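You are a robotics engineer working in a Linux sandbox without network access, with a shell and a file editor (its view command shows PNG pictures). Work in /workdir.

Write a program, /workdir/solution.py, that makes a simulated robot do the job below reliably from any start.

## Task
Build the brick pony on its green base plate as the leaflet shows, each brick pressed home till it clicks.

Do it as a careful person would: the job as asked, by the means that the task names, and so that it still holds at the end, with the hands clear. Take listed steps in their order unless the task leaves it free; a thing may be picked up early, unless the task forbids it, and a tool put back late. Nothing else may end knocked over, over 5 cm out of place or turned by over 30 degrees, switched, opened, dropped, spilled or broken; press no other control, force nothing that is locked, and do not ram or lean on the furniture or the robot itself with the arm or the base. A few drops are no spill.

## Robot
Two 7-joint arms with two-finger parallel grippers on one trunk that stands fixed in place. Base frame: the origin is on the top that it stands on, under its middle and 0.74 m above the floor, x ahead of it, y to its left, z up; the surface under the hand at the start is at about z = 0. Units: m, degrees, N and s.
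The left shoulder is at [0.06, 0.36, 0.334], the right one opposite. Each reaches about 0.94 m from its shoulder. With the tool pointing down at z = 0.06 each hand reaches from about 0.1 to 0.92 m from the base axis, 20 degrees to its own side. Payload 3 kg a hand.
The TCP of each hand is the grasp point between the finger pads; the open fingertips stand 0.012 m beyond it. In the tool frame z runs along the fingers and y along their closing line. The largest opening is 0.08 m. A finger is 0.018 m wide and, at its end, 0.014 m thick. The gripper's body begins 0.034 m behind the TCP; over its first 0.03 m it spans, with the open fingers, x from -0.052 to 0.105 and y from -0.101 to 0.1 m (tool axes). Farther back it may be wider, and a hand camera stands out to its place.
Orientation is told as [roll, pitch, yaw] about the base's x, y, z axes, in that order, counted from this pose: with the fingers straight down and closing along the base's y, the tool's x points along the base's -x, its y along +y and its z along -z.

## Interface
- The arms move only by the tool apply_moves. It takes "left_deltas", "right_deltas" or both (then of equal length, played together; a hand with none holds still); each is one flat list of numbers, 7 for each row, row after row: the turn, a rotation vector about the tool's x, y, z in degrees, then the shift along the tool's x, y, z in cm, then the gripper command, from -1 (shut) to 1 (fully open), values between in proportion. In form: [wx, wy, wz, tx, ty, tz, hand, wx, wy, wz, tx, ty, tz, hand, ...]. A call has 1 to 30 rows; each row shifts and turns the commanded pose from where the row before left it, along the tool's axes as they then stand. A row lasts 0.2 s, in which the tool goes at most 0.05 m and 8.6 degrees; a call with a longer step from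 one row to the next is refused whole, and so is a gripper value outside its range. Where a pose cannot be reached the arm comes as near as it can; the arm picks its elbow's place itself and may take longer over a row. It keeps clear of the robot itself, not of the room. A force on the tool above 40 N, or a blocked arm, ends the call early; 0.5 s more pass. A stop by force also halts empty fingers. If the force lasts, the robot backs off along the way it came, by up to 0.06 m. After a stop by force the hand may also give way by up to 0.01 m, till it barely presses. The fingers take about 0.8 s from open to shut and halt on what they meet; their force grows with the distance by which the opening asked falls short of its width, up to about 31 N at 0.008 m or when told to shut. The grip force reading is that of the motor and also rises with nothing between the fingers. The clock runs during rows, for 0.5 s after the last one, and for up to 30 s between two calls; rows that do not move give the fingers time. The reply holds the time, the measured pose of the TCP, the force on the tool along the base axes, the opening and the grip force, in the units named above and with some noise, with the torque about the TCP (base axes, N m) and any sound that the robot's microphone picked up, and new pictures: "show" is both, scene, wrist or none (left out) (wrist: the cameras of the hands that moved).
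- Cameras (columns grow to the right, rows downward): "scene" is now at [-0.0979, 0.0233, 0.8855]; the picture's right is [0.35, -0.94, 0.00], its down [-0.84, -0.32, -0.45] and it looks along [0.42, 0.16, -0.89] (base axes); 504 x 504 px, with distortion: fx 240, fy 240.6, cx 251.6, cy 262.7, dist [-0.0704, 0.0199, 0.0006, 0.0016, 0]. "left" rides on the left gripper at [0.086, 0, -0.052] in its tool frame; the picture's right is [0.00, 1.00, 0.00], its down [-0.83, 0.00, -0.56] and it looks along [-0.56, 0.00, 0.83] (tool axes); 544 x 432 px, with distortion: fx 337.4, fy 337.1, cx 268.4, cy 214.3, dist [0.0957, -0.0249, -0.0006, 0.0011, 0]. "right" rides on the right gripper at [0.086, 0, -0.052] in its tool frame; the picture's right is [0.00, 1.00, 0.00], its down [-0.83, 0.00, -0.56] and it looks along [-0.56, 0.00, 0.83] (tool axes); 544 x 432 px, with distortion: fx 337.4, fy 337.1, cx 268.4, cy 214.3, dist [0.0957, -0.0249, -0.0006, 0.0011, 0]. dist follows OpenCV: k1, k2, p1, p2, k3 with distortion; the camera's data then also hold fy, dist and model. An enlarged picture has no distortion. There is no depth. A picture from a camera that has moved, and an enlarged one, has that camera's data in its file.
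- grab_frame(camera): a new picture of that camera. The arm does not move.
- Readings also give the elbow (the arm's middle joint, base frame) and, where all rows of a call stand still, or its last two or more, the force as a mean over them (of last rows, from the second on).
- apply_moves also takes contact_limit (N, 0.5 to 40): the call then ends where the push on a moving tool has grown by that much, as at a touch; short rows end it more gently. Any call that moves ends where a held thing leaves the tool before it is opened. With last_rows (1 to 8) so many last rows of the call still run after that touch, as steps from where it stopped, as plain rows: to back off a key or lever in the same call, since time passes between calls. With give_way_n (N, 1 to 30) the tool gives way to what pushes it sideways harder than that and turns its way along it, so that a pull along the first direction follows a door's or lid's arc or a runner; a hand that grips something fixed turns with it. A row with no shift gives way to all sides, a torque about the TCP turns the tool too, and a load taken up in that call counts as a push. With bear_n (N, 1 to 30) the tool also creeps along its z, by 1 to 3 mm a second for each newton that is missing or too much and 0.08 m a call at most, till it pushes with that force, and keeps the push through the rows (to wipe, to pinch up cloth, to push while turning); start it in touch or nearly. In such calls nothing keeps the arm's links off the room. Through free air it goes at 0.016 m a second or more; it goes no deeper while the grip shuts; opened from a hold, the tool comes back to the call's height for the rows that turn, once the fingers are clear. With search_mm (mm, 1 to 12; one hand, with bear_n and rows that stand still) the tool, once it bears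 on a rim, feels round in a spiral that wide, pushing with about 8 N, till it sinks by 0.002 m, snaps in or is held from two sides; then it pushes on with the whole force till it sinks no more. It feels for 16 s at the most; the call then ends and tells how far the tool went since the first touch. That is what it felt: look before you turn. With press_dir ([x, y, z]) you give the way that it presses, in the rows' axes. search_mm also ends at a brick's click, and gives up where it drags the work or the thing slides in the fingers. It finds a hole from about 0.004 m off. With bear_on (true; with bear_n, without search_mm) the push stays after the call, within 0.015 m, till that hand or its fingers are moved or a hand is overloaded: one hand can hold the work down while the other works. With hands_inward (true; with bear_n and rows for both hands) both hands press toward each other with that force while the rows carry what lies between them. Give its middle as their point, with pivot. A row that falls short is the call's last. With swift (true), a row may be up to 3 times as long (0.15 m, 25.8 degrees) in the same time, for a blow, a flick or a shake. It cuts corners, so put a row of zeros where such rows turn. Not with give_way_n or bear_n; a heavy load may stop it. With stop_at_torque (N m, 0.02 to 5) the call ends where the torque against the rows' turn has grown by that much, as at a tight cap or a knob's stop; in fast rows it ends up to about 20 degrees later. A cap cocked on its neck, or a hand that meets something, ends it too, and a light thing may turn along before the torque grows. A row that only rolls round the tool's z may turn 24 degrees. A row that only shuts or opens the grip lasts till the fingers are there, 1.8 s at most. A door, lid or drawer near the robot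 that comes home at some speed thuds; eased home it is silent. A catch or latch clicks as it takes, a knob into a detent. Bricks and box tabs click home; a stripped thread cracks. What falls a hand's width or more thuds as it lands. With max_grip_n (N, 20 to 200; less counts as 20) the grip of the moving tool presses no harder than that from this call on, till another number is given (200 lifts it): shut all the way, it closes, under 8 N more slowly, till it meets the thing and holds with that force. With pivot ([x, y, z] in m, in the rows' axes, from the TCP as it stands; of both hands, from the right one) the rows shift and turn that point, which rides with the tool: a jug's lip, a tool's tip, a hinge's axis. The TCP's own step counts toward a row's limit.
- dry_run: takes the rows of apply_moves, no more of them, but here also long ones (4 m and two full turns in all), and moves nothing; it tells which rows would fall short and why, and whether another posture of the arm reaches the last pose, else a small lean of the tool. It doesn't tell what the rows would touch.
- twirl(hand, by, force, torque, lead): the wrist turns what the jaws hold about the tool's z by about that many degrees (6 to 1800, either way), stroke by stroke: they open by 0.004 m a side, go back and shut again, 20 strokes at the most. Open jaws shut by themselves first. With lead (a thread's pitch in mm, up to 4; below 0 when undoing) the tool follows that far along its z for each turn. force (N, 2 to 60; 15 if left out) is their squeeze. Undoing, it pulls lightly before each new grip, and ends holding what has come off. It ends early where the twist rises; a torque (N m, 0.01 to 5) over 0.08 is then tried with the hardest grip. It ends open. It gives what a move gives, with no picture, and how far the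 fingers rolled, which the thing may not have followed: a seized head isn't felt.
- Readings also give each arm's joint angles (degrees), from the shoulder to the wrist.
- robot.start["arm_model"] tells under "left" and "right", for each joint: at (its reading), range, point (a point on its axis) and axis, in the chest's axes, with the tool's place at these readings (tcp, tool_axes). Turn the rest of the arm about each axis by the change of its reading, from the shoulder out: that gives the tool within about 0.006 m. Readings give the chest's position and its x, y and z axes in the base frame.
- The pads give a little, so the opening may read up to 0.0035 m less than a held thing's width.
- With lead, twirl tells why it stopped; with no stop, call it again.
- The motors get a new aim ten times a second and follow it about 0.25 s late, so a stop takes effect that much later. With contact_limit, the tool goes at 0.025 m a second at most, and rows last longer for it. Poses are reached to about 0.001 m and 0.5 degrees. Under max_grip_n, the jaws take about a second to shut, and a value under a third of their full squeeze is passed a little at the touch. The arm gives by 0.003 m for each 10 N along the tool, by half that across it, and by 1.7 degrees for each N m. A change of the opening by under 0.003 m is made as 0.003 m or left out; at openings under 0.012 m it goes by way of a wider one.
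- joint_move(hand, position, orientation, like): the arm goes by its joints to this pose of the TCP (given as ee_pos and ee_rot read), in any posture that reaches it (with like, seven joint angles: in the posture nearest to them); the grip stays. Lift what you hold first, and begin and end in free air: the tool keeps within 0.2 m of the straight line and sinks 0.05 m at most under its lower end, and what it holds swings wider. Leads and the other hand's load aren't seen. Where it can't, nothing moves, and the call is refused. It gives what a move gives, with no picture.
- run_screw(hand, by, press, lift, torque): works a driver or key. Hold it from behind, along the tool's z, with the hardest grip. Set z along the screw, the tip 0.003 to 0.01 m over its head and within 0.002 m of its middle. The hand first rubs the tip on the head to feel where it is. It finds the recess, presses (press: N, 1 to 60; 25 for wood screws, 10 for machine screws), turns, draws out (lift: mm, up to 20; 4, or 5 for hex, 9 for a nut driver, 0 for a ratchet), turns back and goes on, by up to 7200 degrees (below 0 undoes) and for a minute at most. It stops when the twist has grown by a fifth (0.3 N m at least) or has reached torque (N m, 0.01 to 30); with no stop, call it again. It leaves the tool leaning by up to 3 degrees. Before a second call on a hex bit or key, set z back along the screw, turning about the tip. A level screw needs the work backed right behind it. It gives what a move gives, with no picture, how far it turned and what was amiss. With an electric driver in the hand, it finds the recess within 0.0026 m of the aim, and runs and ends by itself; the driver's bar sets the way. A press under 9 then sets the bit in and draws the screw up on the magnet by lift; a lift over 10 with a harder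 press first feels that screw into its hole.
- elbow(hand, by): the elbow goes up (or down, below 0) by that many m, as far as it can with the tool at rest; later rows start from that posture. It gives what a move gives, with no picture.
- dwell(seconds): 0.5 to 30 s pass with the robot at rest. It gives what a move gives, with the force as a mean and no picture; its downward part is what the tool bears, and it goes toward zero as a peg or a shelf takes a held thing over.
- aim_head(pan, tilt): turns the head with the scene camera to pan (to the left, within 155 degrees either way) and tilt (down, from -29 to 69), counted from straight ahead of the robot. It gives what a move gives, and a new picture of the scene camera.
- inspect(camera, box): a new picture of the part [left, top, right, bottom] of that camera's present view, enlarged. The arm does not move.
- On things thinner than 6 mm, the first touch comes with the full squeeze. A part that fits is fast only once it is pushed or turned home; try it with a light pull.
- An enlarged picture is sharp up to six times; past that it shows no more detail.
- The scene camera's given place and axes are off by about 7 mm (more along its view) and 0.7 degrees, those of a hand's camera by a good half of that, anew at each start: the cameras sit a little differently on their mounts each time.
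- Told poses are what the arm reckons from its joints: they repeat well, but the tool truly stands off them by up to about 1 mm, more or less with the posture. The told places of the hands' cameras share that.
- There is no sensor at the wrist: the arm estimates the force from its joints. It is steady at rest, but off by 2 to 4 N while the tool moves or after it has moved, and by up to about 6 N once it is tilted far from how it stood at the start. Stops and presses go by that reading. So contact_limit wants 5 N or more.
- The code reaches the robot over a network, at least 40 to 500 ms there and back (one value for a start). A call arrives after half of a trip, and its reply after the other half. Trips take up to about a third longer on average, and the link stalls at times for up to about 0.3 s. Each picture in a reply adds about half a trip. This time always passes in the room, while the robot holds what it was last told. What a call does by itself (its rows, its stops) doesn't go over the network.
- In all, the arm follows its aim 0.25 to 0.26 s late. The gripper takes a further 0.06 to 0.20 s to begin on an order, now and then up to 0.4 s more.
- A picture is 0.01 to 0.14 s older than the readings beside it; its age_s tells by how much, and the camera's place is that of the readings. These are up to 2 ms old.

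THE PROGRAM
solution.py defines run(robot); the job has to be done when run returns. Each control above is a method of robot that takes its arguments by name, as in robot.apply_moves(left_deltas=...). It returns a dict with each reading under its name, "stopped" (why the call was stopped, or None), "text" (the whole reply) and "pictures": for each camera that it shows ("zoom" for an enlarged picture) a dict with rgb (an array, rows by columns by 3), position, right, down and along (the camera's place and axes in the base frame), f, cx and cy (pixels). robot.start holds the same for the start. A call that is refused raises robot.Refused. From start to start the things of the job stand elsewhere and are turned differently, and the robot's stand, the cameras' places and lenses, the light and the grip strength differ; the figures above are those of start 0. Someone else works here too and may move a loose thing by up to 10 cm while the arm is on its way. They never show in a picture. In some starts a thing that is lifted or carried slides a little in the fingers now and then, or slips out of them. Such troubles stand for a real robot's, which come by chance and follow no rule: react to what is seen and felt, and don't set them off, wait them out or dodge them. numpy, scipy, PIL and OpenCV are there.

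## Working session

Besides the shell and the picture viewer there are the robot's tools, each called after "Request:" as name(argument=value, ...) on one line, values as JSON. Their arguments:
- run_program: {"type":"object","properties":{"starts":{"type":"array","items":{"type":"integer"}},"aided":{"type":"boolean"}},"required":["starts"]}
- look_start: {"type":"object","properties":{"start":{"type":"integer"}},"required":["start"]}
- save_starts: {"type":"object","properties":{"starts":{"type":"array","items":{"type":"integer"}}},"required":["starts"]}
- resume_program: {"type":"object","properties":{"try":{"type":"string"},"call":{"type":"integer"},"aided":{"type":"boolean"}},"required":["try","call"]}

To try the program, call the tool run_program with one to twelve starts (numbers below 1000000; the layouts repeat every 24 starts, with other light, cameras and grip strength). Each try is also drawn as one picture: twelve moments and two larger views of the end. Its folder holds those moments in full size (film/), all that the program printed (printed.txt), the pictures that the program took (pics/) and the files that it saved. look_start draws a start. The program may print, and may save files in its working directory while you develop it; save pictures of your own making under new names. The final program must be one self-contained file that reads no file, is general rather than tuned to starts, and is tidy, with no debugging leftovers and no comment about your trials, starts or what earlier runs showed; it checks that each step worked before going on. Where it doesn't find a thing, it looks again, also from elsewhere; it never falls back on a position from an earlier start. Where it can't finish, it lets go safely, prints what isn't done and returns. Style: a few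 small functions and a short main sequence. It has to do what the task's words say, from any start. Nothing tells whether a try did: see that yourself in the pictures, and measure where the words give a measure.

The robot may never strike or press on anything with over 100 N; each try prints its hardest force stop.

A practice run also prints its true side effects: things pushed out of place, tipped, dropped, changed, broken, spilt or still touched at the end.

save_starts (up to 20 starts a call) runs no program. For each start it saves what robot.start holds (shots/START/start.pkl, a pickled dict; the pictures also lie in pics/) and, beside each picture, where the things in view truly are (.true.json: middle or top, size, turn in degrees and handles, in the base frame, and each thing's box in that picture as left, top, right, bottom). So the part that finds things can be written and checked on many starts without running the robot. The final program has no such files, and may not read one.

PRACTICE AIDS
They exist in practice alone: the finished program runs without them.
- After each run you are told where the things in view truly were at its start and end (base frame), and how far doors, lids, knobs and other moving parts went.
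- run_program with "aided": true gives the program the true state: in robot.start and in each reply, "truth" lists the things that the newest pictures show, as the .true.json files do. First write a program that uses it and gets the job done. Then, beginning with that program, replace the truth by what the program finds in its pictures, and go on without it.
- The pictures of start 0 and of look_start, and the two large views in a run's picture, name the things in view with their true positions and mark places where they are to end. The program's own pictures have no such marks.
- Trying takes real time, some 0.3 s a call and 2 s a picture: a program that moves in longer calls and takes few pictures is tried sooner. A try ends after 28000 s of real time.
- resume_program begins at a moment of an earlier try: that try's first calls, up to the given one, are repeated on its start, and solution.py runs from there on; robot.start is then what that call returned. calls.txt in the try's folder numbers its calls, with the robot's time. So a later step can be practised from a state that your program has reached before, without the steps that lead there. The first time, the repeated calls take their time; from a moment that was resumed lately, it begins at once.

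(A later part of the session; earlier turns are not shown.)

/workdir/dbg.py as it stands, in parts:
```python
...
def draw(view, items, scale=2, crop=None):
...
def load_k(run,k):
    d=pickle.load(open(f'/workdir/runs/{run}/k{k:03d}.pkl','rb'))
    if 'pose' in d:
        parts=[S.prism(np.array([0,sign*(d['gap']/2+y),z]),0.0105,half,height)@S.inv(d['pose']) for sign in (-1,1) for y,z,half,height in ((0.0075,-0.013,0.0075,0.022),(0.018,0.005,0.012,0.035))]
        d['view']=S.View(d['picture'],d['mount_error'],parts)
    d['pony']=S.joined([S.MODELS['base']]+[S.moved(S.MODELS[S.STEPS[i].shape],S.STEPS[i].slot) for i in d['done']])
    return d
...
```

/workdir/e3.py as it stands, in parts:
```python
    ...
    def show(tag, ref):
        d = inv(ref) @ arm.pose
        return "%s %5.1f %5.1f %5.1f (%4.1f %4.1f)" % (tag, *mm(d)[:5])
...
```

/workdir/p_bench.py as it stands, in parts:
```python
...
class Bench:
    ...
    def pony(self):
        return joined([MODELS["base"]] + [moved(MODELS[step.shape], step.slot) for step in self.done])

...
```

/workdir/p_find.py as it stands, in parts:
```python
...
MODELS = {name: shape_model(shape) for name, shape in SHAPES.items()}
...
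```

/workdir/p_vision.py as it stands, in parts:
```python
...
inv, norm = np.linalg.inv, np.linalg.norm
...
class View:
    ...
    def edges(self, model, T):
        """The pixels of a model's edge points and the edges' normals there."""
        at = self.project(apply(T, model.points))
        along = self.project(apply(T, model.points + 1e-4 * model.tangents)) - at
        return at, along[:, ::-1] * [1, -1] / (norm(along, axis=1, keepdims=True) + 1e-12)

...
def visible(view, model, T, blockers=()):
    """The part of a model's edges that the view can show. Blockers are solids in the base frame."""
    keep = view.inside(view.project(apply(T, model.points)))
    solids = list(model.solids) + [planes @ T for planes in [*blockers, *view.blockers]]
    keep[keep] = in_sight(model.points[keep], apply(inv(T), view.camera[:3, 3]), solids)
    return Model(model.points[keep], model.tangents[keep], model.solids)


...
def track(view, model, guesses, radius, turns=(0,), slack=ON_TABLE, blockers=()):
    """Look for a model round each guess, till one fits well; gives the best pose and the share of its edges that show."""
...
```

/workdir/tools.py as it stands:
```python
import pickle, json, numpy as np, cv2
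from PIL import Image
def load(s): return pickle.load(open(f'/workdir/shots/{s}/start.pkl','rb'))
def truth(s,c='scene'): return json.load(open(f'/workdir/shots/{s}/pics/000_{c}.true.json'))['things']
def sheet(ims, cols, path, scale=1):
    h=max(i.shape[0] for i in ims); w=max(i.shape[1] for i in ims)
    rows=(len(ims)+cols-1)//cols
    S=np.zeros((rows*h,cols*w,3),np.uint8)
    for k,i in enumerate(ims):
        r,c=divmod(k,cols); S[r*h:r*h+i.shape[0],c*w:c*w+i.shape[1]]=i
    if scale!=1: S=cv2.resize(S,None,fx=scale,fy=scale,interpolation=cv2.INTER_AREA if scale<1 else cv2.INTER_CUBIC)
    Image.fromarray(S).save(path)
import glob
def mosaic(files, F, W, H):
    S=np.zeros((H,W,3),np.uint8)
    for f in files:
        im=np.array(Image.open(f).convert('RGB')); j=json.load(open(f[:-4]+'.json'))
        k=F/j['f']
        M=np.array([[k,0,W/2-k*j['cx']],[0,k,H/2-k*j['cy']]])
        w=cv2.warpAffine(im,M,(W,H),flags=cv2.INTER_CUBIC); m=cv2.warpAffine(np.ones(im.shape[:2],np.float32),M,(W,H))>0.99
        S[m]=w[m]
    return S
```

```bash
cd /workdir && cat p_task.py; cat t20.py
```

```text
# ---------------------------------------------------------------- taking and setting down

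Take = namedtuple("Take", "cost arm piece pose hold joints opening")


def grip_height(shape):
    return 0.018 if SHAPES[shape].height == BRICK else 0.0132


def lowest(lean):
    """How far a leaning hand reaches below its grasp point."""
    return -apply(pose(pitch=lean), [(0.009, 0, -0.012), (0.056, 0, 0.044)])[:, 2].min()


def holds(step):
    """The poses of the hand, from the piece, in which its fingers find room where the piece goes."""
    yaws = {"peg": (90, 270, 70, 250, 110, 290), "round": range(0, 360, 30)}.get(step.shape, (0, 180))
    return np.array([pose((step.hold, 0, grip_height(step.shape)), yaw) for yaw in yaws])


def width(shape, hold):
    return np.ptp(apply(inv(hold), MODELS[shape].points)[:, 1])


def penalty(bench, arm, hand):
    """The cost of a pose of the hand that has led to trouble before."""
    return 10 * sum(other is arm and abs(hand - tried).max() < 0.03 for other, tried in bench.failed)


def direct_takes(bench, step, piece, things):
    """The ways to take a piece so that the same grip can press it into its place."""
    takes, opening = [], width(step.shape, holds(step)[0]) + 0.012
    for arm in bench.arms:
        puts = bench.plate @ step.slot @ holds(step)
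        put, put_joints = bench.reach(arm, puts, back=(0.035, 0))
        ways = [(T, i) for T in alike(piece) for i in np.flatnonzero(put > 0)]
        if ways:
            hands = np.array([T @ holds(step)[i] for T, i in ways])
            for (T, i), hand, slack, joints in zip(ways, hands, *bench.reach(arm, hands, things, opening)):
                if slack > 0 and not penalty(bench, arm, hand):
                    cost = norm(joints - put_joints[i]) + 0.5 * norm(joints - arm.joints) + 2 * arm.parked
                    cost += penalty(bench, arm, puts[i]) - 400 * min(slack, put[i], 0.008)
                    takes.append(Take(cost, arm, piece, T, holds(step)[i], joints, opening))
    return takes


def loose_takes(bench, piece, things):
    """The ways to get hold of a piece at all: leaning, askew or by its end."""
    takes, ways, shape = [], defaultdict(list), SHAPES[piece.shape]
    for lean, yaw, end in itertools.product((0, 15, 28, 38, 46, 51, 56), range(0, 360, 15), (0, 0.5, 1)):
        period = 180 if piece.shape in ("slope", "2x6") else 90
        askew = 0 if shape.form == "round" else abs((yaw + period / 2) % period - period / 2)
        low = lowest(lean) + 0.001
        if askew <= 30 and (low < 0.017 or shape.height == BRICK) and (lean > 40 or not end):
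            middle = pose((-0.004 * (shape.form == "slope"), 0, max(low, grip_height(piece.shape))), yaw)
            hold = middle @ pose((end * (0.004 if shape.nx == 1 else 0.015), 0, 0), 0, lean)
            ways[round(width(piece.shape, hold) + 0.014, 2)].append((lean / 15 + askew / 10 + end, hold))
    for (opening, some), arm in itertools.product(ways.items(), bench.arms):
        hands = np.array([piece.pose @ hold for _, hold in some])
        for (cost, hold), hand, slack, joints in zip(some, hands, *bench.reach(arm, hands, things, opening)):
            if slack > 0 and opening <= 0.08:
                takes.append(Take(cost + penalty(bench, arm, hand) - 400 * min(slack, 0.008), arm, piece, piece.pose, hold, joints, opening))
    return takes


def best(takes):
    return min(takes, key=lambda take: take.cost)


def colour_of(view, shape, T):
    """The colour of a piece, among those that its shape comes in. Glare can make any of them look white."""
    seen = colour_map(view)[outline(view, shape, T) & ~blind_parts(view)]
    shares = {colour: np.mean(seen == colour) / (4 if colour == "white" else 1) for colour in KINDS if shape in KINDS[colour]}
    log("colours", {k: round(float(v), 2) for k, v in shares.items()})
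    return max(shares, key=shares.get)


def pick(bench, take):
    _, arm, piece, T, hold, joints, opening = take
    log("pick", piece.colour, piece.shape, arm.side, mm(T @ hold), "hold", mm(hold))
    bench.failed.append((arm, T @ hold))
    arm.opening = opening
    bench.travel(arm, backed(T @ hold), joints)
    view = arm.look()
    T, shown = track(view, MODELS[piece.shape], [T], 0.012, (0,) if piece.shape == "peg" else range(-9, 10, 3))
    log("piece", T is not None and mm(inv(take.pose) @ T), "%.2f" % shown)
    if shown < 0.58:
        bench.loose.remove(piece)
        note(bench, view)
        raise Trouble(f"the {piece.colour} piece is not where it was")
    colour, piece.pose, piece.colour = piece.colour, T, colour_of(view, piece.shape, T)
    if colour != piece.colour or not arm.can_follow([T @ hold]):
        raise Trouble(f"the {piece.colour} piece has to be taken another way")
    arm.move(backed(T @ hold, 0.03), T @ hold)
    arm.grip(0)
    log("grip", arm.gap, mm(inv(T @ hold) @ arm.pose), arm.force)
    if not 0.012 < arm.gap < opening - 0.005:
        raise Trouble(f"the fingers missed the {colour} piece")
    held = inv(arm.pose) @ T
    held[1, 3] = 0
    arm.load = Found(colour, piece.shape, held, piece.score)
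    bench.loose.remove(piece)
    bench.failed.pop()
    arm.move(backed(arm.pose), stride=0.02)


def free_spots(bench, things):
    """Places on the table, the roomiest first."""
    spots = np.array([(x, y, 0.01) for x in np.arange(0.18, 0.47, 0.02) for y in np.arange(-0.34, 0.35, 0.02)])
    free = room(np.c_[spots, np.zeros(len(spots))][:, None], things + bench.upright + FIXTURES)
    order = np.argsort(0.1 * norm(spots - [0.33, 0, 0], axis=1) - np.minimum(free, 0.07))
    return spots[order[free[order] > 0.035]] * [1, 1, 0]


def parking_for(bench, arm, piece, hold, things):
    """A free pose for a piece that is held like this, if possible one from which it can go straight to its place."""
    step = next(step for step in STEPS[len(bench.done):] + STEPS if (step.colour, step.shape) == (piece.colour, piece.shape))
    poses = np.array([pose(spot, arm.bearing(spot) + turn - yaw_of(hold))
                      for spot in free_spots(bench, things)[:120:2] for turn in (0, 35, -35, 70, -70)])
    slack, joints = bench.reach(arm, poses @ hold, things, width(piece.shape, hold) + 0.016)
    good = [i for i in np.flatnonzero(slack > 0.006) if room(corners(piece.shape, poses[i])[None], things)[0] > 0.018]
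    if not good:
        raise Trouble("there is no room to set a piece down")
    i = next((i for i in good[:60] if direct_takes(bench, step, replace(piece, pose=poses[i]), things)), good[0])
    return poses[i], joints[i]


def set_down(bench, arm, avoid=()):
    piece = arm.load
    T, joints = parking_for(bench, arm, piece, inv(piece.pose), bench.things(steps=STEPS) + list(avoid))
    log("set down", mm(T))
    bench.travel(arm, backed(T @ inv(piece.pose)), joints)
    arm.move(raised(T, 0.0005) @ inv(piece.pose))
    arm.load = None
    bench.loose.append(replace(piece, pose=T))
    arm.grip(arm.gap + 0.012)
    arm.move(backed(arm.pose), stride=0.02)


def relay(bench, pieces, avoid=()):
    """Bring one of these pieces to a free spot from where it can be taken properly, or first a neighbour in the way."""
    near = sorted(bench.loose, key=lambda other: norm((other.pose - pieces[0].pose)[:3, 3]))
    for group in (pieces, near[1:2], near[2:3]):
        takes = [take for piece in group for take in loose_takes(bench, piece, bench.things(piece))]
        if takes:
            take = best(takes)
            pick(bench, take)
            return set_down(bench, take.arm, avoid)
    raise Trouble(f"the {pieces[0].colour} piece is out of reach")


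# ---------------------------------------------------------------- making room

def workable(bench, plate):
    """For each arm and each step still to do, whether that arm can press the piece home with the plate there."""
    puts = [plate @ step.slot @ holds(step) for step in STEPS[len(bench.done):]]
    firsts = np.cumsum([0] + [len(each) for each in puts[:-1]])
    return np.array([np.maximum.reduceat(bench.reach(arm, np.concatenate(puts), back=(0.035, 0))[0], firsts) > 0.005
                     for arm in bench.arms])


def pushes(bench, shift, things):
    """The ways in which a hand can press on the bare plate and slide it by that much, as (cost, arm, pose, posture)."""
    ways = list(itertools.product((0, 15, 28, 38, 46), range(0, 360, 20), (0, -0.03, 0.03)))
    hands = np.array([bench.plate @ pose((x, 0, FLAT + STUD_H + lowest(lean) + 0.002), yaw, lean) for lean, yaw, x in ways])
    for arm in bench.arms:
        slack, joints = bench.reach(arm, hands, things)
        for part in (0.2, 0.4, 0.6, 0.8, 1):
            good = slack > 0.003
            if good.any():
                there, posture = bench.reach(arm, pose(part * shift) @ hands[good], things)
                slack[good] = np.where(abs(posture - joints[good])[:, 6] < 2, np.minimum(slack[good], there), -1)
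        for (lean, _, x), hand, posture, gap in zip(ways, hands, joints, slack):
            if gap > 0.003:
                yield lean / 15 + 30 * abs(x) + penalty(bench, arm, hand) - 200 * min(gap, 0.015), arm, hand, posture


def slide_plate(bench, arm, hand, joints, shift):
    log("slide", arm.side, mm(hand), shift)
    bench.failed.append((arm, hand))
    arm.opening = 0.04
    bench.travel(arm, backed(hand), joints)
    arm.move(hand)
    down = {"bear_n": 10, "press_dir": (-hand[2, :3] * TO_TOOL).tolist()}
    arm.send([STILL] * 5, **down)
    start, bench.plate_known = arm.pose, False
    log("bearing", mm(start), arm.force)
    arm.send(arm.rows([pose(shift) @ start], 0.01), **down)
    log("slid", mm(arm.pose), arm.force)
    bench.plate = pose((arm.pose - start)[:3, 3] * [1, 1, 0]) @ bench.plate
    arm.shift(np.array([0, 0, 0.02]))
    note_plate(bench, look_from(bench, arm, backed(raised(arm.pose, 0.03), 0.1)))
    find_missing(bench, bench.plate[:3, 3])
    for each in sorted(bench.arms, key=lambda each: each.parked):
        calibrate(bench, each)


def place_plate(bench):
    """If the plate lies where some piece cannot be pressed home, clear a lane and slide it out. True once it lies well."""
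    if workable(bench, bench.plate).any(0).all():
        return True
    lanes = []
    for x, y in itertools.product(np.arange(0.2, 0.43, 0.03), np.arange(-0.24, 0.25, 0.03)):
        shift = np.r_[x, y, 0] - bench.plate[:3, 3]
        path = np.array([pose(part * shift) @ bench.plate for part in np.linspace(0, 1, 16)])
        gaps = room(placed(path, corners("base", np.eye(4))), FIXTURES + bench.upright)
        if gaps.min() > min(0.01, gaps[0] - 0.002):
            lane = [solid("base", T) for T in path[1:]]
            blocking = [piece for piece in bench.loose if room(corners(piece.shape, piece.pose)[None], lane)[0] < 0.012]
            lanes.append((len(blocking) + 10 * norm(shift), shift, lane, blocking))
    for _, shift, lane, blocking in sorted(lanes, key=lambda each: each[0]):
        if workable(bench, pose(shift) @ bench.plate).all():
            ways = list(pushes(bench, shift, [solid(piece.shape, piece.pose) for piece in bench.loose if piece not in blocking]))
            if ways and blocking:
                log("lane", shift, [(p.colour, p.shape) for p in blocking])
                return relay(bench, blocking, lane)
            if ways:
                return slide_plate(bench, *min(ways, key=lambda way: way[0])[1:], shift)
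    raise Trouble("the plate cannot be brought within reach")


def clear_round_plate(bench):
    """Move a piece that the growing pony would shut in. True once there is none."""
    for piece in bench.loose:
        before = max((i for i, step in enumerate(STEPS) if (step.colour, step.shape) == (piece.colour, piece.shape)), default=0)
        if before and norm((piece.pose - bench.plate)[:3, 3]) < 0.2:
            later = bench.things(piece, STEPS[:before])
            if not direct_takes(bench, STEPS[before], piece, later) and not loose_takes(bench, piece, later):
                if loose_takes(bench, piece, bench.things(piece)):
                    return relay(bench, [piece])
    return True


# ---------------------------------------------------------------- building

IN_HAND = np.array([1, 1, 1, 0.01, 0.02, 0.03])
# Where to aim, in turn, round the measured seat (hand axes): the picture is least sure along its line of sight.
AIMS = 0.0007 * np.array([(0, 0, 0), (0, 0, 0), (1, 0, 0), (-1, 0, 0), (0, 1, 0), (0, -1, 0), (2, 0, 0), (-2, 0, 0)])


def sight_held(arm, view):
    """Measure the held piece, which may have slid or swung in the fingers."""
    slides = [pose((0, 0, -0.002 * down), 0, swing) for swing in (0, 7, -7) for down in (0, 1, -1, 2, 3, 4)]
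    turns = (0,) if arm.load.shape == "peg" else range(-4, 5, 2)
    T, shown = track(view, MODELS[arm.load.shape], [arm.pose @ slide @ arm.load.pose for slide in slides], 0.003, turns, IN_HAND)
    log("held", T is not None and mm(inv(arm.pose) @ T @ inv(arm.load.pose)), "%.2f" % shown)
    if shown < 0.5:
        raise Trouble("the piece has slid too far in the fingers")
    arm.load.pose = inv(arm.pose) @ T


def sight_plate(bench, arm, view, radius):
    """The plate's pose as this view has it."""
    held = MODELS[arm.load.shape].solids @ inv(arm.pose @ arm.load.pose)
    plate, shown = track(view, bench.pony(), [bench.plate], radius, (-1, 0, 1), NEARLY_FLAT, held)
    log("plate", plate is not None and mm(inv(bench.plate) @ plate), "%.2f" % shown)
    if shown < 0.6:
        bench.plate_known = False
        raise Trouble("the pony is not where it was")
    bench.plate = level(plate)
    return plate


def line_up(arm, goal):
    """Bring the held piece as near to a pose as the arm's finest steps allow; gives what remains."""
    for tries_left in (3, 2, 1, 0):
        piece = arm.pose @ arm.load.pose
        miss, turn = (goal - piece)[:3, 3], yaw_of(inv(piece) @ goal)
        if not tries_left or abs(miss).max() < 0.0006 and abs(turn) < 0.35:
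            log("  miss", 3 - tries_left, miss * 1000, "%.2f" % turn, mm(inv(goal) @ piece)[3:5])
            return miss
        arm.shift(miss.round(3), round(2 * turn) / 2)


def press(arm, seat):
    """Set the held piece on its studs and push, harder if it sinks, till it clicks, and with it any joint that has popped."""
    push = np.r_[(2 * line_up(arm, raised(seat, STUD_H + 0.002))[:2]).round(3), -0.004]
    for _ in range(12):
        stopped = arm.shift(push)["stopped"]
        height = (inv(seat) @ arm.pose @ arm.load.pose)[2, 3]
        log("  push", mm(inv(seat) @ arm.pose @ arm.load.pose), arm.force)
        if arm.sounds["click"] > arm.sounds["pop"]:
            return True
        if stopped or height < -0.004 or arm.force[2] > np.interp(height, (0.001, 0.0026, 0.0034), (34, 27, 12)):
            break
        push = np.array([0, 0, -0.002 if arm.force[2] < 24 else -0.001])
    return height < 0.0015 and arm.sounds["click"] > 0


def mount(bench, arm, step):
    aside = pose(0.0015 * np.sign(step.slot - (bench.done or [step])[-1].slot)[:3, 3] * [1, 1, 0])
    bench.travel(arm, raised(bench.plate @ step.slot, 0.032) @ inv(arm.load.pose))
    for aim in AIMS:
        view = arm.look()
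        sight_held(arm, view)
        arm.move(raised(sight_plate(bench, arm, view, 0.005) @ aside @ step.slot, STUD_H + 0.003) @ inv(arm.load.pose))
        if press(arm, pose(arm.pose[:3, :3] @ aim) @ sight_plate(bench, arm, arm.look(), 0.002) @ step.slot):
            break
        arm.move(raised(arm.pose, 0.03), stride=0.008)
    else:
        raise Trouble("the piece did not click")
    bench.done.append(step)
    bench.unclicked += 1 + bench.sounds["pop"] - bench.sounds["click"]
    bench.sounds.clear()
    arm.shift(np.array([0, 0, max(0, arm.force[2] - 4) * 0.0003]))
    arm.look()  #DBG
    log("seen", bench.unclicked, arm.force)
    arm.load = None
    arm.grip(arm.gap + 0.01)
    arm.move(raised(arm.pose, 0.04), stride=0.02)


def build(bench, step):
    """Fetch a step's piece and press it home, or bring it nearer if that needs another grip. True once it is on."""
    if step in bench.done:
        return True
    log("=== step", len(bench.done), step.colour, step.shape)
    pieces = [piece for piece in bench.loose if (piece.colour, piece.shape) == (step.colour, step.shape)]
    if not pieces:
        raise Trouble(f"no {step.colour} {step.shape} is to be seen")
    pieces = [piece for piece in pieces if piece.score > 0.4 * max(other.score for other in pieces)]
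    takes = [take for piece in pieces for take in direct_takes(bench, step, piece, bench.things(piece))]
    if not takes:
        return relay(bench, pieces)
    take = best(takes)
    pick(bench, take)
    mount(bench, take.arm, step)
    return True


def recover(bench):
    """Back off, put down what is still held, and find what has gone missing."""
    arm = min(bench.arms, key=lambda arm: arm.parked)
    near = arm.pose[:3, 3]
    arm.send([STILL] * 3)
    if arm.gap < 0.008:
        arm.load = None
    if not arm.load:
        arm.grip(arm.gap + 0.012)
    arm.move(backed(arm.pose, 0.04), stride=0.02)
    arm.look()  #DBG
    if arm.load:
        look_round(bench, near, lambda: bench.plate_known, [arm])
        set_down(bench, arm)
    find_missing(bench, near)


def persist(bench, job, *arguments):
    """Go on with a job till it is done, recovering from what goes wrong on the way."""
    troubled = 0
    for _ in range(14):
        try:
            if troubled % 2:
                troubled += 1
                recover(bench)
            if job(bench, *arguments):
                return
        except Trouble as trouble:
            log("TROUBLE", trouble)
            troubled += 1
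            if troubled > 6: raise  #DBG
    raise Trouble("gave up")


def run(robot):
    bench = Bench(robot)
    BENCH.append(bench)  #DBG
    try:
        survey(bench)
        persist(bench, place_plate)
        persist(bench, clear_round_plate)
        for step in STEPS:
            persist(bench, build, step)
    except Trouble as trouble:
        print("Not done:", trouble)
    for arm in bench.arms:
        if not arm.parked:
            with contextlib.suppress(Trouble):
                bench.park(arm)
    print("done", len(bench.done), "." * 1200)  #DBG
from dbg import *
import sys,time
np.set_printoptions(formatter={'float':lambda x:'%5.2f'%x},linewidth=170)
def pads(gap):
    tip, top, near, far = -0.00934, 0.0059, -0.009, 0.0085
    lines = np.array([((near, 0.001, tip), (near, 0.0142, tip)), ((near, 0.0093, tip), (near, 0.0093, top)), ((near, 0.0142, tip), (near, 0.0142, top)),
             ((near, 0, top), (near, 0.0081, top)), ((near, 0.0081, top), (far, 0.0081, top)), ((far, 0.0081, top), (far, 0, top))]) + [0, gap / 2, 0]
    edges=[S.segment(a*[1,s,1],b*[1,s,1],0.001) for a,b in lines for s in (-1,1)]
    return S.Model(*(np.concatenate(p) for p in zip(*edges)), np.zeros((0,18,4)))
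def calib(pics,rot):
    out=[]
    for p,H,gap in pics:
        v=S.View(p); v.camera=S.inv(H)@v.camera
        T,sh=S.track(v,pads(gap),[S.pose((0,0,z*0.002)) for z in (0,1,-1,2,-2,3,-3,4,-4)],0.012,(0,),np.array([1,1,1,rot,rot,rot]))
        out.append((sh,S.twist(T)))
    T=S.nudge(np.median([o[1] for o in out],0))
    return S.inv(v.camera)@S.inv(T)@v.camera,[o[0] for o in out],np.ptp([o[1] for o in out],axis=0)*1000,v.camera
if __name__=='__main__':
  for rot in (0.002,0.006):
    print('rot',rot)
    for run in ['018_start17','019_start22','019_start19','019_start3']:
        ds=[pickle.load(open(f,'rb')) for f in sorted(glob.glob(f'runs/{run}/k*.pkl'))[1:40]]
        for side in ('left','right'):
            mine=[d for d in ds if d['side']==side]
            cal=[d['mount_error'] for d in mine if abs(d['mount_error']-np.eye(4)).max()>1e-9]
            if not cal: continue
            t=time.time(); E,sh,sp,C=calib([(d['picture'],d['pose'],d['gap']) for d in mine[:5]],rot)
            Dh=C@E@S.inv(cal[0])@S.inv(C)
            print(run,side,'at tcp',S.mm(Dh),'plate rot',S.mm(C@cal[0]@S.inv(C))[3:],np.array(sh),'%.1fs'%(time.time()-t))
```

```bash
cd /workdir && cat dbg.py show.py t21.py; ls runs; grep -n "=== step 17" -A60 runs/019_start19/printed.txt | cut -c1-170 | head -130
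```

```text
from tools import *
import cv2, numpy as np
def draw(view, items, scale=2, crop=None):
    im=cv2.resize(view.rgb,None,fx=scale,fy=scale,interpolation=cv2.INTER_CUBIC)
    for it in items:
        at=it[0]; col=it[1] if len(it)>1 else (255,0,0)
        for p in (at+0.5)*scale-0.5:
            if np.abs(p).max()<1e4: cv2.circle(im,(int(p[0]*16),int(p[1]*16)),14,col,-1,cv2.LINE_AA,4)
        if len(it)>2 and len(at): cv2.putText(im,it[2],tuple(int(x) for x in (at.min(0))*scale),0,0.45,(255,255,0),1)
    if crop is not None: im=im[crop[1]*scale:crop[3]*scale,crop[0]*scale:crop[2]*scale]
    return im
def survey(s): return pickle.load(open(f'/workdir/runs/{"009" if s<12 else "010"}_start{s}/out.pkl','rb'))
def pic(r): return list(r['pictures'].values())[0]
import glob, solution as S
def load_k(run,k):
    d=pickle.load(open(f'/workdir/runs/{run}/k{k:03d}.pkl','rb'))
    if 'pose' in d:
        parts=[S.prism(np.array([0,sign*(d['gap']/2+y),z]),0.0105,half,height)@S.inv(d['pose']) for sign in (-1,1) for y,z,half,height in ((0.0075,-0.013,0.0075,0.022),(0.018,0.005,0.012,0.035))]
        d['view']=S.View(d['picture'],d['mount_error'],parts)
    d['pony']=S.joined([S.MODELS['base']]+[S.moved(S.MODELS[S.STEPS[i].shape],S.STEPS[i].slot) for i in d['done']])
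    return d
def seen_ks(run):
    import re
    return [int(m) for m in re.findall(r'\[(\d+) \d+\] seen',open(f'/workdir/runs/{run}/printed.txt').read())]
import sys, pickle, numpy as np
from tools import sheet
d=sys.argv[1]; ims=[pickle.load(open(f'runs/{d}/k{int(k):03d}.pkl','rb'))['picture']['rgb'] for k in sys.argv[2:]]
sheet(ims,min(3,len(ims)),'v/show.png')
from dbg import *
import sys,re
np.set_printoptions(formatter={'float':lambda x:'%5.2f'%x},linewidth=200)
def near_fit(v,pony,plate,slot,bl,r=0.04,slack=np.array([1,1,1e-4,0.002,0.002,0.003])):
    m=S.moved(pony,S.inv(slot)); keep=S.norm(m.points,axis=1)<r
    m=S.Model(m.points[keep],m.tangents[keep],m.solids)
    T,votes=S.settle(v,m,plate@slot,slack,bl)
    return T,votes
for run in sys.argv[1:]:
    txt=open(f'runs/{run}/printed.txt').read(); seen=seen_ks(run)
    pre=sorted({int(k) for k in re.findall(r'\[(\d+) \d+\]   miss',txt)})
    for k in sorted(pre+seen):
        d=load_k(run,k); v=d['view']; shape,held=d['load']; H=d['pose']; n=len(d['done'])-(k in seen)
        if n<7: continue
        st=S.STEPS[n]; m=S.MODELS[shape]
        pony=S.joined([S.MODELS['base']]+[S.moved(S.MODELS[s.shape],s.slot) for s in S.STEPS[:n]])
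        bl=m.solids@S.inv(H@held)
        plate,sh=S.track(v,pony,[d['plate']],0.003,(-1,0,1),S.NEARLY_FLAT,bl)
        T,votes=near_fit(v,pony,plate,st.slot,bl)
        whole=plate@st.slot; e=lambda A,B:np.r_[1000*(A-B)[:3,3]@H[:3,:3]]
        if k in seen:
            P,sp=S.track(v,m,[H@held],0.002,(0,),S.IN_HAND,pony.solids@S.inv(plate))
            print(k,'      after: piece-whole',e(P,whole),'piece-near',e(P,T),'old piece-near',e(H@held,T),len(votes),'%.2f'%votes.mean())
        else:
            first=re.search(r'\[%d \d+\]   push \[(.*?)\]'%k,txt).group(1).split()
            ok=k+1 in seen
            print(k,'%-6s %-5s'%(st.colour,shape),'near-whole',e(T,whole),len(votes),'%.2f'%votes.mean(),'OK  ' if ok else 'FAIL','first push',(whole[:3,:3]@np.array(first[:3],float))@H[:3,:3])
003_start1
004_start1
005_start1
006_start0
006_start18
006_start2
006_start7
007_start1
008_start0
009_start0
009_start1
009_start10
009_start11
009_start2
009_start3
009_start4
009_start5
009_start6
009_start7
009_start8
009_start9
010_start12
010_start13
010_start14
010_start15
010_start16
010_start17
010_start18
010_start19
010_start20
010_start21
010_start22
010_start23
011_start1
012_start1
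013_start1
014_start1
015_start1
016_start22
017_start22
018_start12
018_start17
018_start22
019_start0
019_start12
019_start17
019_start19
019_start22
019_start3
331:[103 1108] === step 17 pink plate
332-[103 1108] pick pink plate left [ 396.   -351.55   13.2     0.     -0.   -108.96] hold [  0.    0.   13.2   0.    0.  180. ]
333-[104 1118] piece [ 0.7   0.57  0.    0.    0.   -0.5 ] 0.89
334-[104 1118] colours {'pink': 0.97}
335-[104 1123] grip 0.0307 [ 0.13 -0.36 -0.9  -0.    0.3  -0.24] [0.23 0.59 0.89]
336-[105 1133] held [-0.04  0.22 -0.39  0.18  0.04 -0.26] 0.78
337-[105 1133] plate [ 0.08  0.56  0.2  -0.25  0.08  0.2 ] 0.68
338-[106 1136] plate [-0.17 -0.2  -0.02 -0.03  0.05 -0.03] 0.77
339-[106 1138]   miss 1 [-0.06  0.36  0.04] -0.19 [-0.05  0.41]
340-[106 1139]   push [ 0.13 -0.08  4.16 -0.15  0.41  0.09] [0.  1.3 7.3]
341-[106 1140]   push [-0.27 -0.28  4.16 -0.15  0.41  0.09] [-0.7  1.2 11.8]
342-[106 1142]   push [-0.27 -0.38  4.16 -0.15  0.41  0.09] [-1.8  3.5 17.7]
343-[106 1143] TROUBLE the left hand did not get to its place: None
344-[107 1146] set down [320.    60.     0.     0.     0.   130.88]
345:[107 1161] === step 17 pink plate
346-[107 1161] pick pink plate left [320.    60.    13.2    0.     0.   -49.12] hold [  0.    0.   13.2   0.    0.  180. ]
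347-[108 1167] piece [ 0.48  0.12 -0.    0.    0.   -0.18] 0.89
348-[108 1167] colours {'pink': 0.97}
349-[108 1171] grip 0.0307 [0.2 0.1 0.2 0.4 0.2 0.1] [-0.13  1.43  1.8 ]
350-[109 1180] held [ 0.93 -0.05 -0.21  0.03  0.08  0.13] 0.80
351-[109 1180] plate [-0.03  0.2   0.09 -0.17  0.01 -0.04] 0.68
352-[110 1183] plate [-0.15 -0.45 -0.08 -0.16 -0.01  0.02] 0.77
353-[110 1185]   miss 1 [0.57 0.21 0.03] -0.05 [ 0.13 -0.07]
354-[110 1186]   push [-0.94 -0.44  4.07  0.13  0.03  0.05] [-1.3  2.6  5.1]
355-[110 1187]   push [-1.26 -0.76  4.07  0.03  0.13  0.05] [-2.1  2.4 10.6]
356-[110 1188]   push [-1.26 -0.86  4.07  0.03  0.13  0.05] [-3.5  5.  16.3]
357-[110 1190] TROUBLE the left hand did not get to its place: None
358-[111 1193] set down [320.    60.     0.     0.     0.   130.92]
359:[111 1208] === step 17 pink plate
360-[111 1208] pick pink plate left [320.    60.    13.2    0.     0.   -49.08] hold [  0.    0.   13.2   0.    0.  180. ]
361-[112 1213] piece [ 1.02  0.55 -0.    0.    0.   -0.3 ] 0.87
362-[112 1213] colours {'pink': 0.99}
363-[112 1218] grip 0.0307 [ 0.53  0.45 -0.6  -0.4   0.    0.07] [0.03 0.45 1.92]
364-[113 1224] held [ 0.73  0.63 -0.3  -0.14  0.11  0.25] 0.78
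365-[113 1224] plate [ 0.04 -0.02  0.1  -0.21 -0.02  0.05] 0.69
366-[114 1227] plate [ 0.    0.29 -0.12  0.13 -0.09 -0.1 ] 0.75
367-[114 1229]   miss 1 [ 0.28 -0.   -0.37] -0.05 [-0.39  0.28]
368-[114 1231]   push [-0.32 -1.31  3.17 -0.38  0.38  0.05] [0.5 0.3 2.9]
369-[114 1232]   push [-0.4  -1.41  2.67 -0.39  0.28  0.05] [-0.4  2.5  6.9]
370-[114 1233]   push [-0.3  -1.51  2.37 -0.39  0.28  0.05] [-1.3  4.2 11.4]
371-[114 1234] told ['heard: click']
372-[114 1234]   push [-0.5  -1.62 -0.13 -0.39  0.28  0.05] [-1.7  4.6 10.1]
373-[115 1235] seen 0 [0.7 3.1 6.1]
374-[115 1239] === step 18 white peg
375-[115 1239] pick white peg left [328.15 365.95  18.    -0.    15.     0.64] hold [ 0.  0. 18.  0. 15.  0.]
376-[116 1250] piece [ 0.83  0.92 -0.   -0.   -0.    1.94] 0.86
377-[116 1250] colours {'white': 0.24}
378-[116 1254] grip 0.0148 [0.17 0.11 0.67 0.07 0.   0.11] [0.27 1.18 0.77]
379-[116 1256] set down [320.    60.     0.     0.     0.    20.78]
380-[116 1268] === step 18 white peg
381-[116 1268] pick white peg left [320.    60.    18.     0.     0.    40.78] hold [  0.   0.  18.   0.   0. -70.]
382-[117 1274] piece [ 0.4  -0.    0.   -0.    0.    0.43] 0.87
383-[117 1274] colours {'white': 0.19}
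384-[117 1278] grip 0.0148 [-0.24 -0.02  0.6   0.3   0.1  -0.1 ] [-0.04  1.77 -0.03]
385-[118 1284] held [ 1.06  0.12 -0.45 -0.03  0.42 -0.  ] 0.70
386-[118 1284] plate [-0.05  0.65  0.14  0.53  0.11 -0.12] 0.76
387-[119 1288] plate [-0.01  0.09  0.07  0.57  0.17 -0.02] 0.78
388-[119 1290]   miss 1 [-0.2   0.05 -0.29] 0.09 [-0.09 -0.28]
389-[119 1291]   push [ 0.07 -0.26  2.99 -0.05 -0.37 -0.09] [0.5 0.9 1.3]
390-[119 1292]   push [-0.16 -0.58  2.49 -0.09 -0.28 -0.19] [-0.3  1.5  4. ]
391-[119 1294]   push [ 0.24 -0.4   0.09 -0.09 -0.28 -0.19] [0.3 1.9 3.8]
392-[119 1295] told ['heard: click']
393-[119 1295]   push [-0.25 -0.9  -0.21 -0.09 -0.28 -0.19] [0.1 3.2 7.9]
394-[120 1296] seen 0 [0.  2.7 6. ]
395-[120 1300] === step 19 white peg
396-[120 1300] pick white peg left [ 69.57 222.94  18.    -0.    51.   -59.05] hold [  0.   0.  18.  -0.  51. -60.]
397-[121 1312] piece [ 0.79 -0.56 -0.   -0.    0.    1.84] 0.88
398-[121 1312] colours {'white': 0.21}
399-[121 1316] grip 0.0148 [-0.25 -0.02  0.33  0.3   0.3  -0.24] [1.7  0.08 1.85]
400-[121 1318] set down [320.    60.     0.     0.     0.    81.28]
401-[121 1333] === step 19 white peg
402-[121 1333] pick white peg left [320.    60.    18.     0.     0.    41.28] hold [  0.   0.  18.   0.   0. -70.]
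403-[122 1340] piece [ 0.28 -0.08 -0.   -0.    0.    0.85] 0.79
404-[122 1340] colours {'white': 0.19}
405-[122 1345] grip 0.0148 [-0.11 -0.02  0.    0.    0.    0.17] [0.11 0.61 1.24]
406-[123 1352] held [ 1.68  0.13 -0.53  0.04  0.44 -0.  ] 0.62
407-[123 1352] plate [-0.69 -0.31 -0.21  0.49  0.08  0.  ] 0.78
408-[124 1355] plate [-0.1   0.32 -0.1   0.52  0.09  0.  ] 0.78
409-[124 1359]   miss 2 [-0.24  0.09 -0.06] 0.17 [ 0.02 -0.26]
410-[124 1360]   push [-0.12 -0.42  3.57 -0.02 -0.17 -0.17] [-0.3 -0.5  5.1]
411-[124 1361]   push [-0.38 -0.54  3.57 -0.08 -0.29 -0.17] [-1.3  2.3  8.6]
412-[124 1362]   push [-0.41 -0.55  3.57 -0.11 -0.2  -0.17] [-2.2  1.5 12.9]
413-[124 1364] TROUBLE the left hand did not get to its place: None
414-[125 1367] set down [320.    60.     0.     0.     0.    20.73]
415-[125 1383] === step 19 white peg
416-[125 1383] pick white peg left [320.    60.    18.     0.     0.   -59.27] hold [   0.    0.   18.    0.    0. -110.]
417-[126 1389] piece [-0.41  0.3  -0.   -0.    0.    2.3 ] 0.82
418-[126 1389] colours {'white': 0.24}
419-[126 1393] grip 0.0148 [-0.08 -0.43 -0.4  -0.1  -0.2  -0.23] [-0.41  2.33  1.54]
```

```bash
cd /workdir && export OMP_NUM_THREADS=1 && cat > t22.py <<'EOF'
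from dbg import *
import sys
run=sys.argv[1]; ims=[]
for k in map(int,sys.argv[2:]):
    d=load_k(run,k); v=d['view']; pony=d['pony']
    bl=()
    if d['load']:
        shape,held=d['load']; m=S.MODELS[shape]; bl=m.solids@S.inv(d['pose']@held)
    plate,sh=S.track(v,pony,[d['plate']],0.003,(-1,0,1),S.NEARLY_FLAT,bl)
    seen=S.visible(v,pony,plate,bl)
    it=[(v.edges(seen,plate)[0],(255,0,0))]
    if d['load']:
        T=d['pose']@held
        it.append((v.edges(S.visible(v,m,T,pony.solids@S.inv(plate)),T)[0],(0,0,255)))
    ims.append(draw(v,it,3,(130,130,410,432)))
sheet(ims,2,'v/show.png')
EOF
python t22.py 019_start19 106 110 114 115
```

```text
(no output)
```

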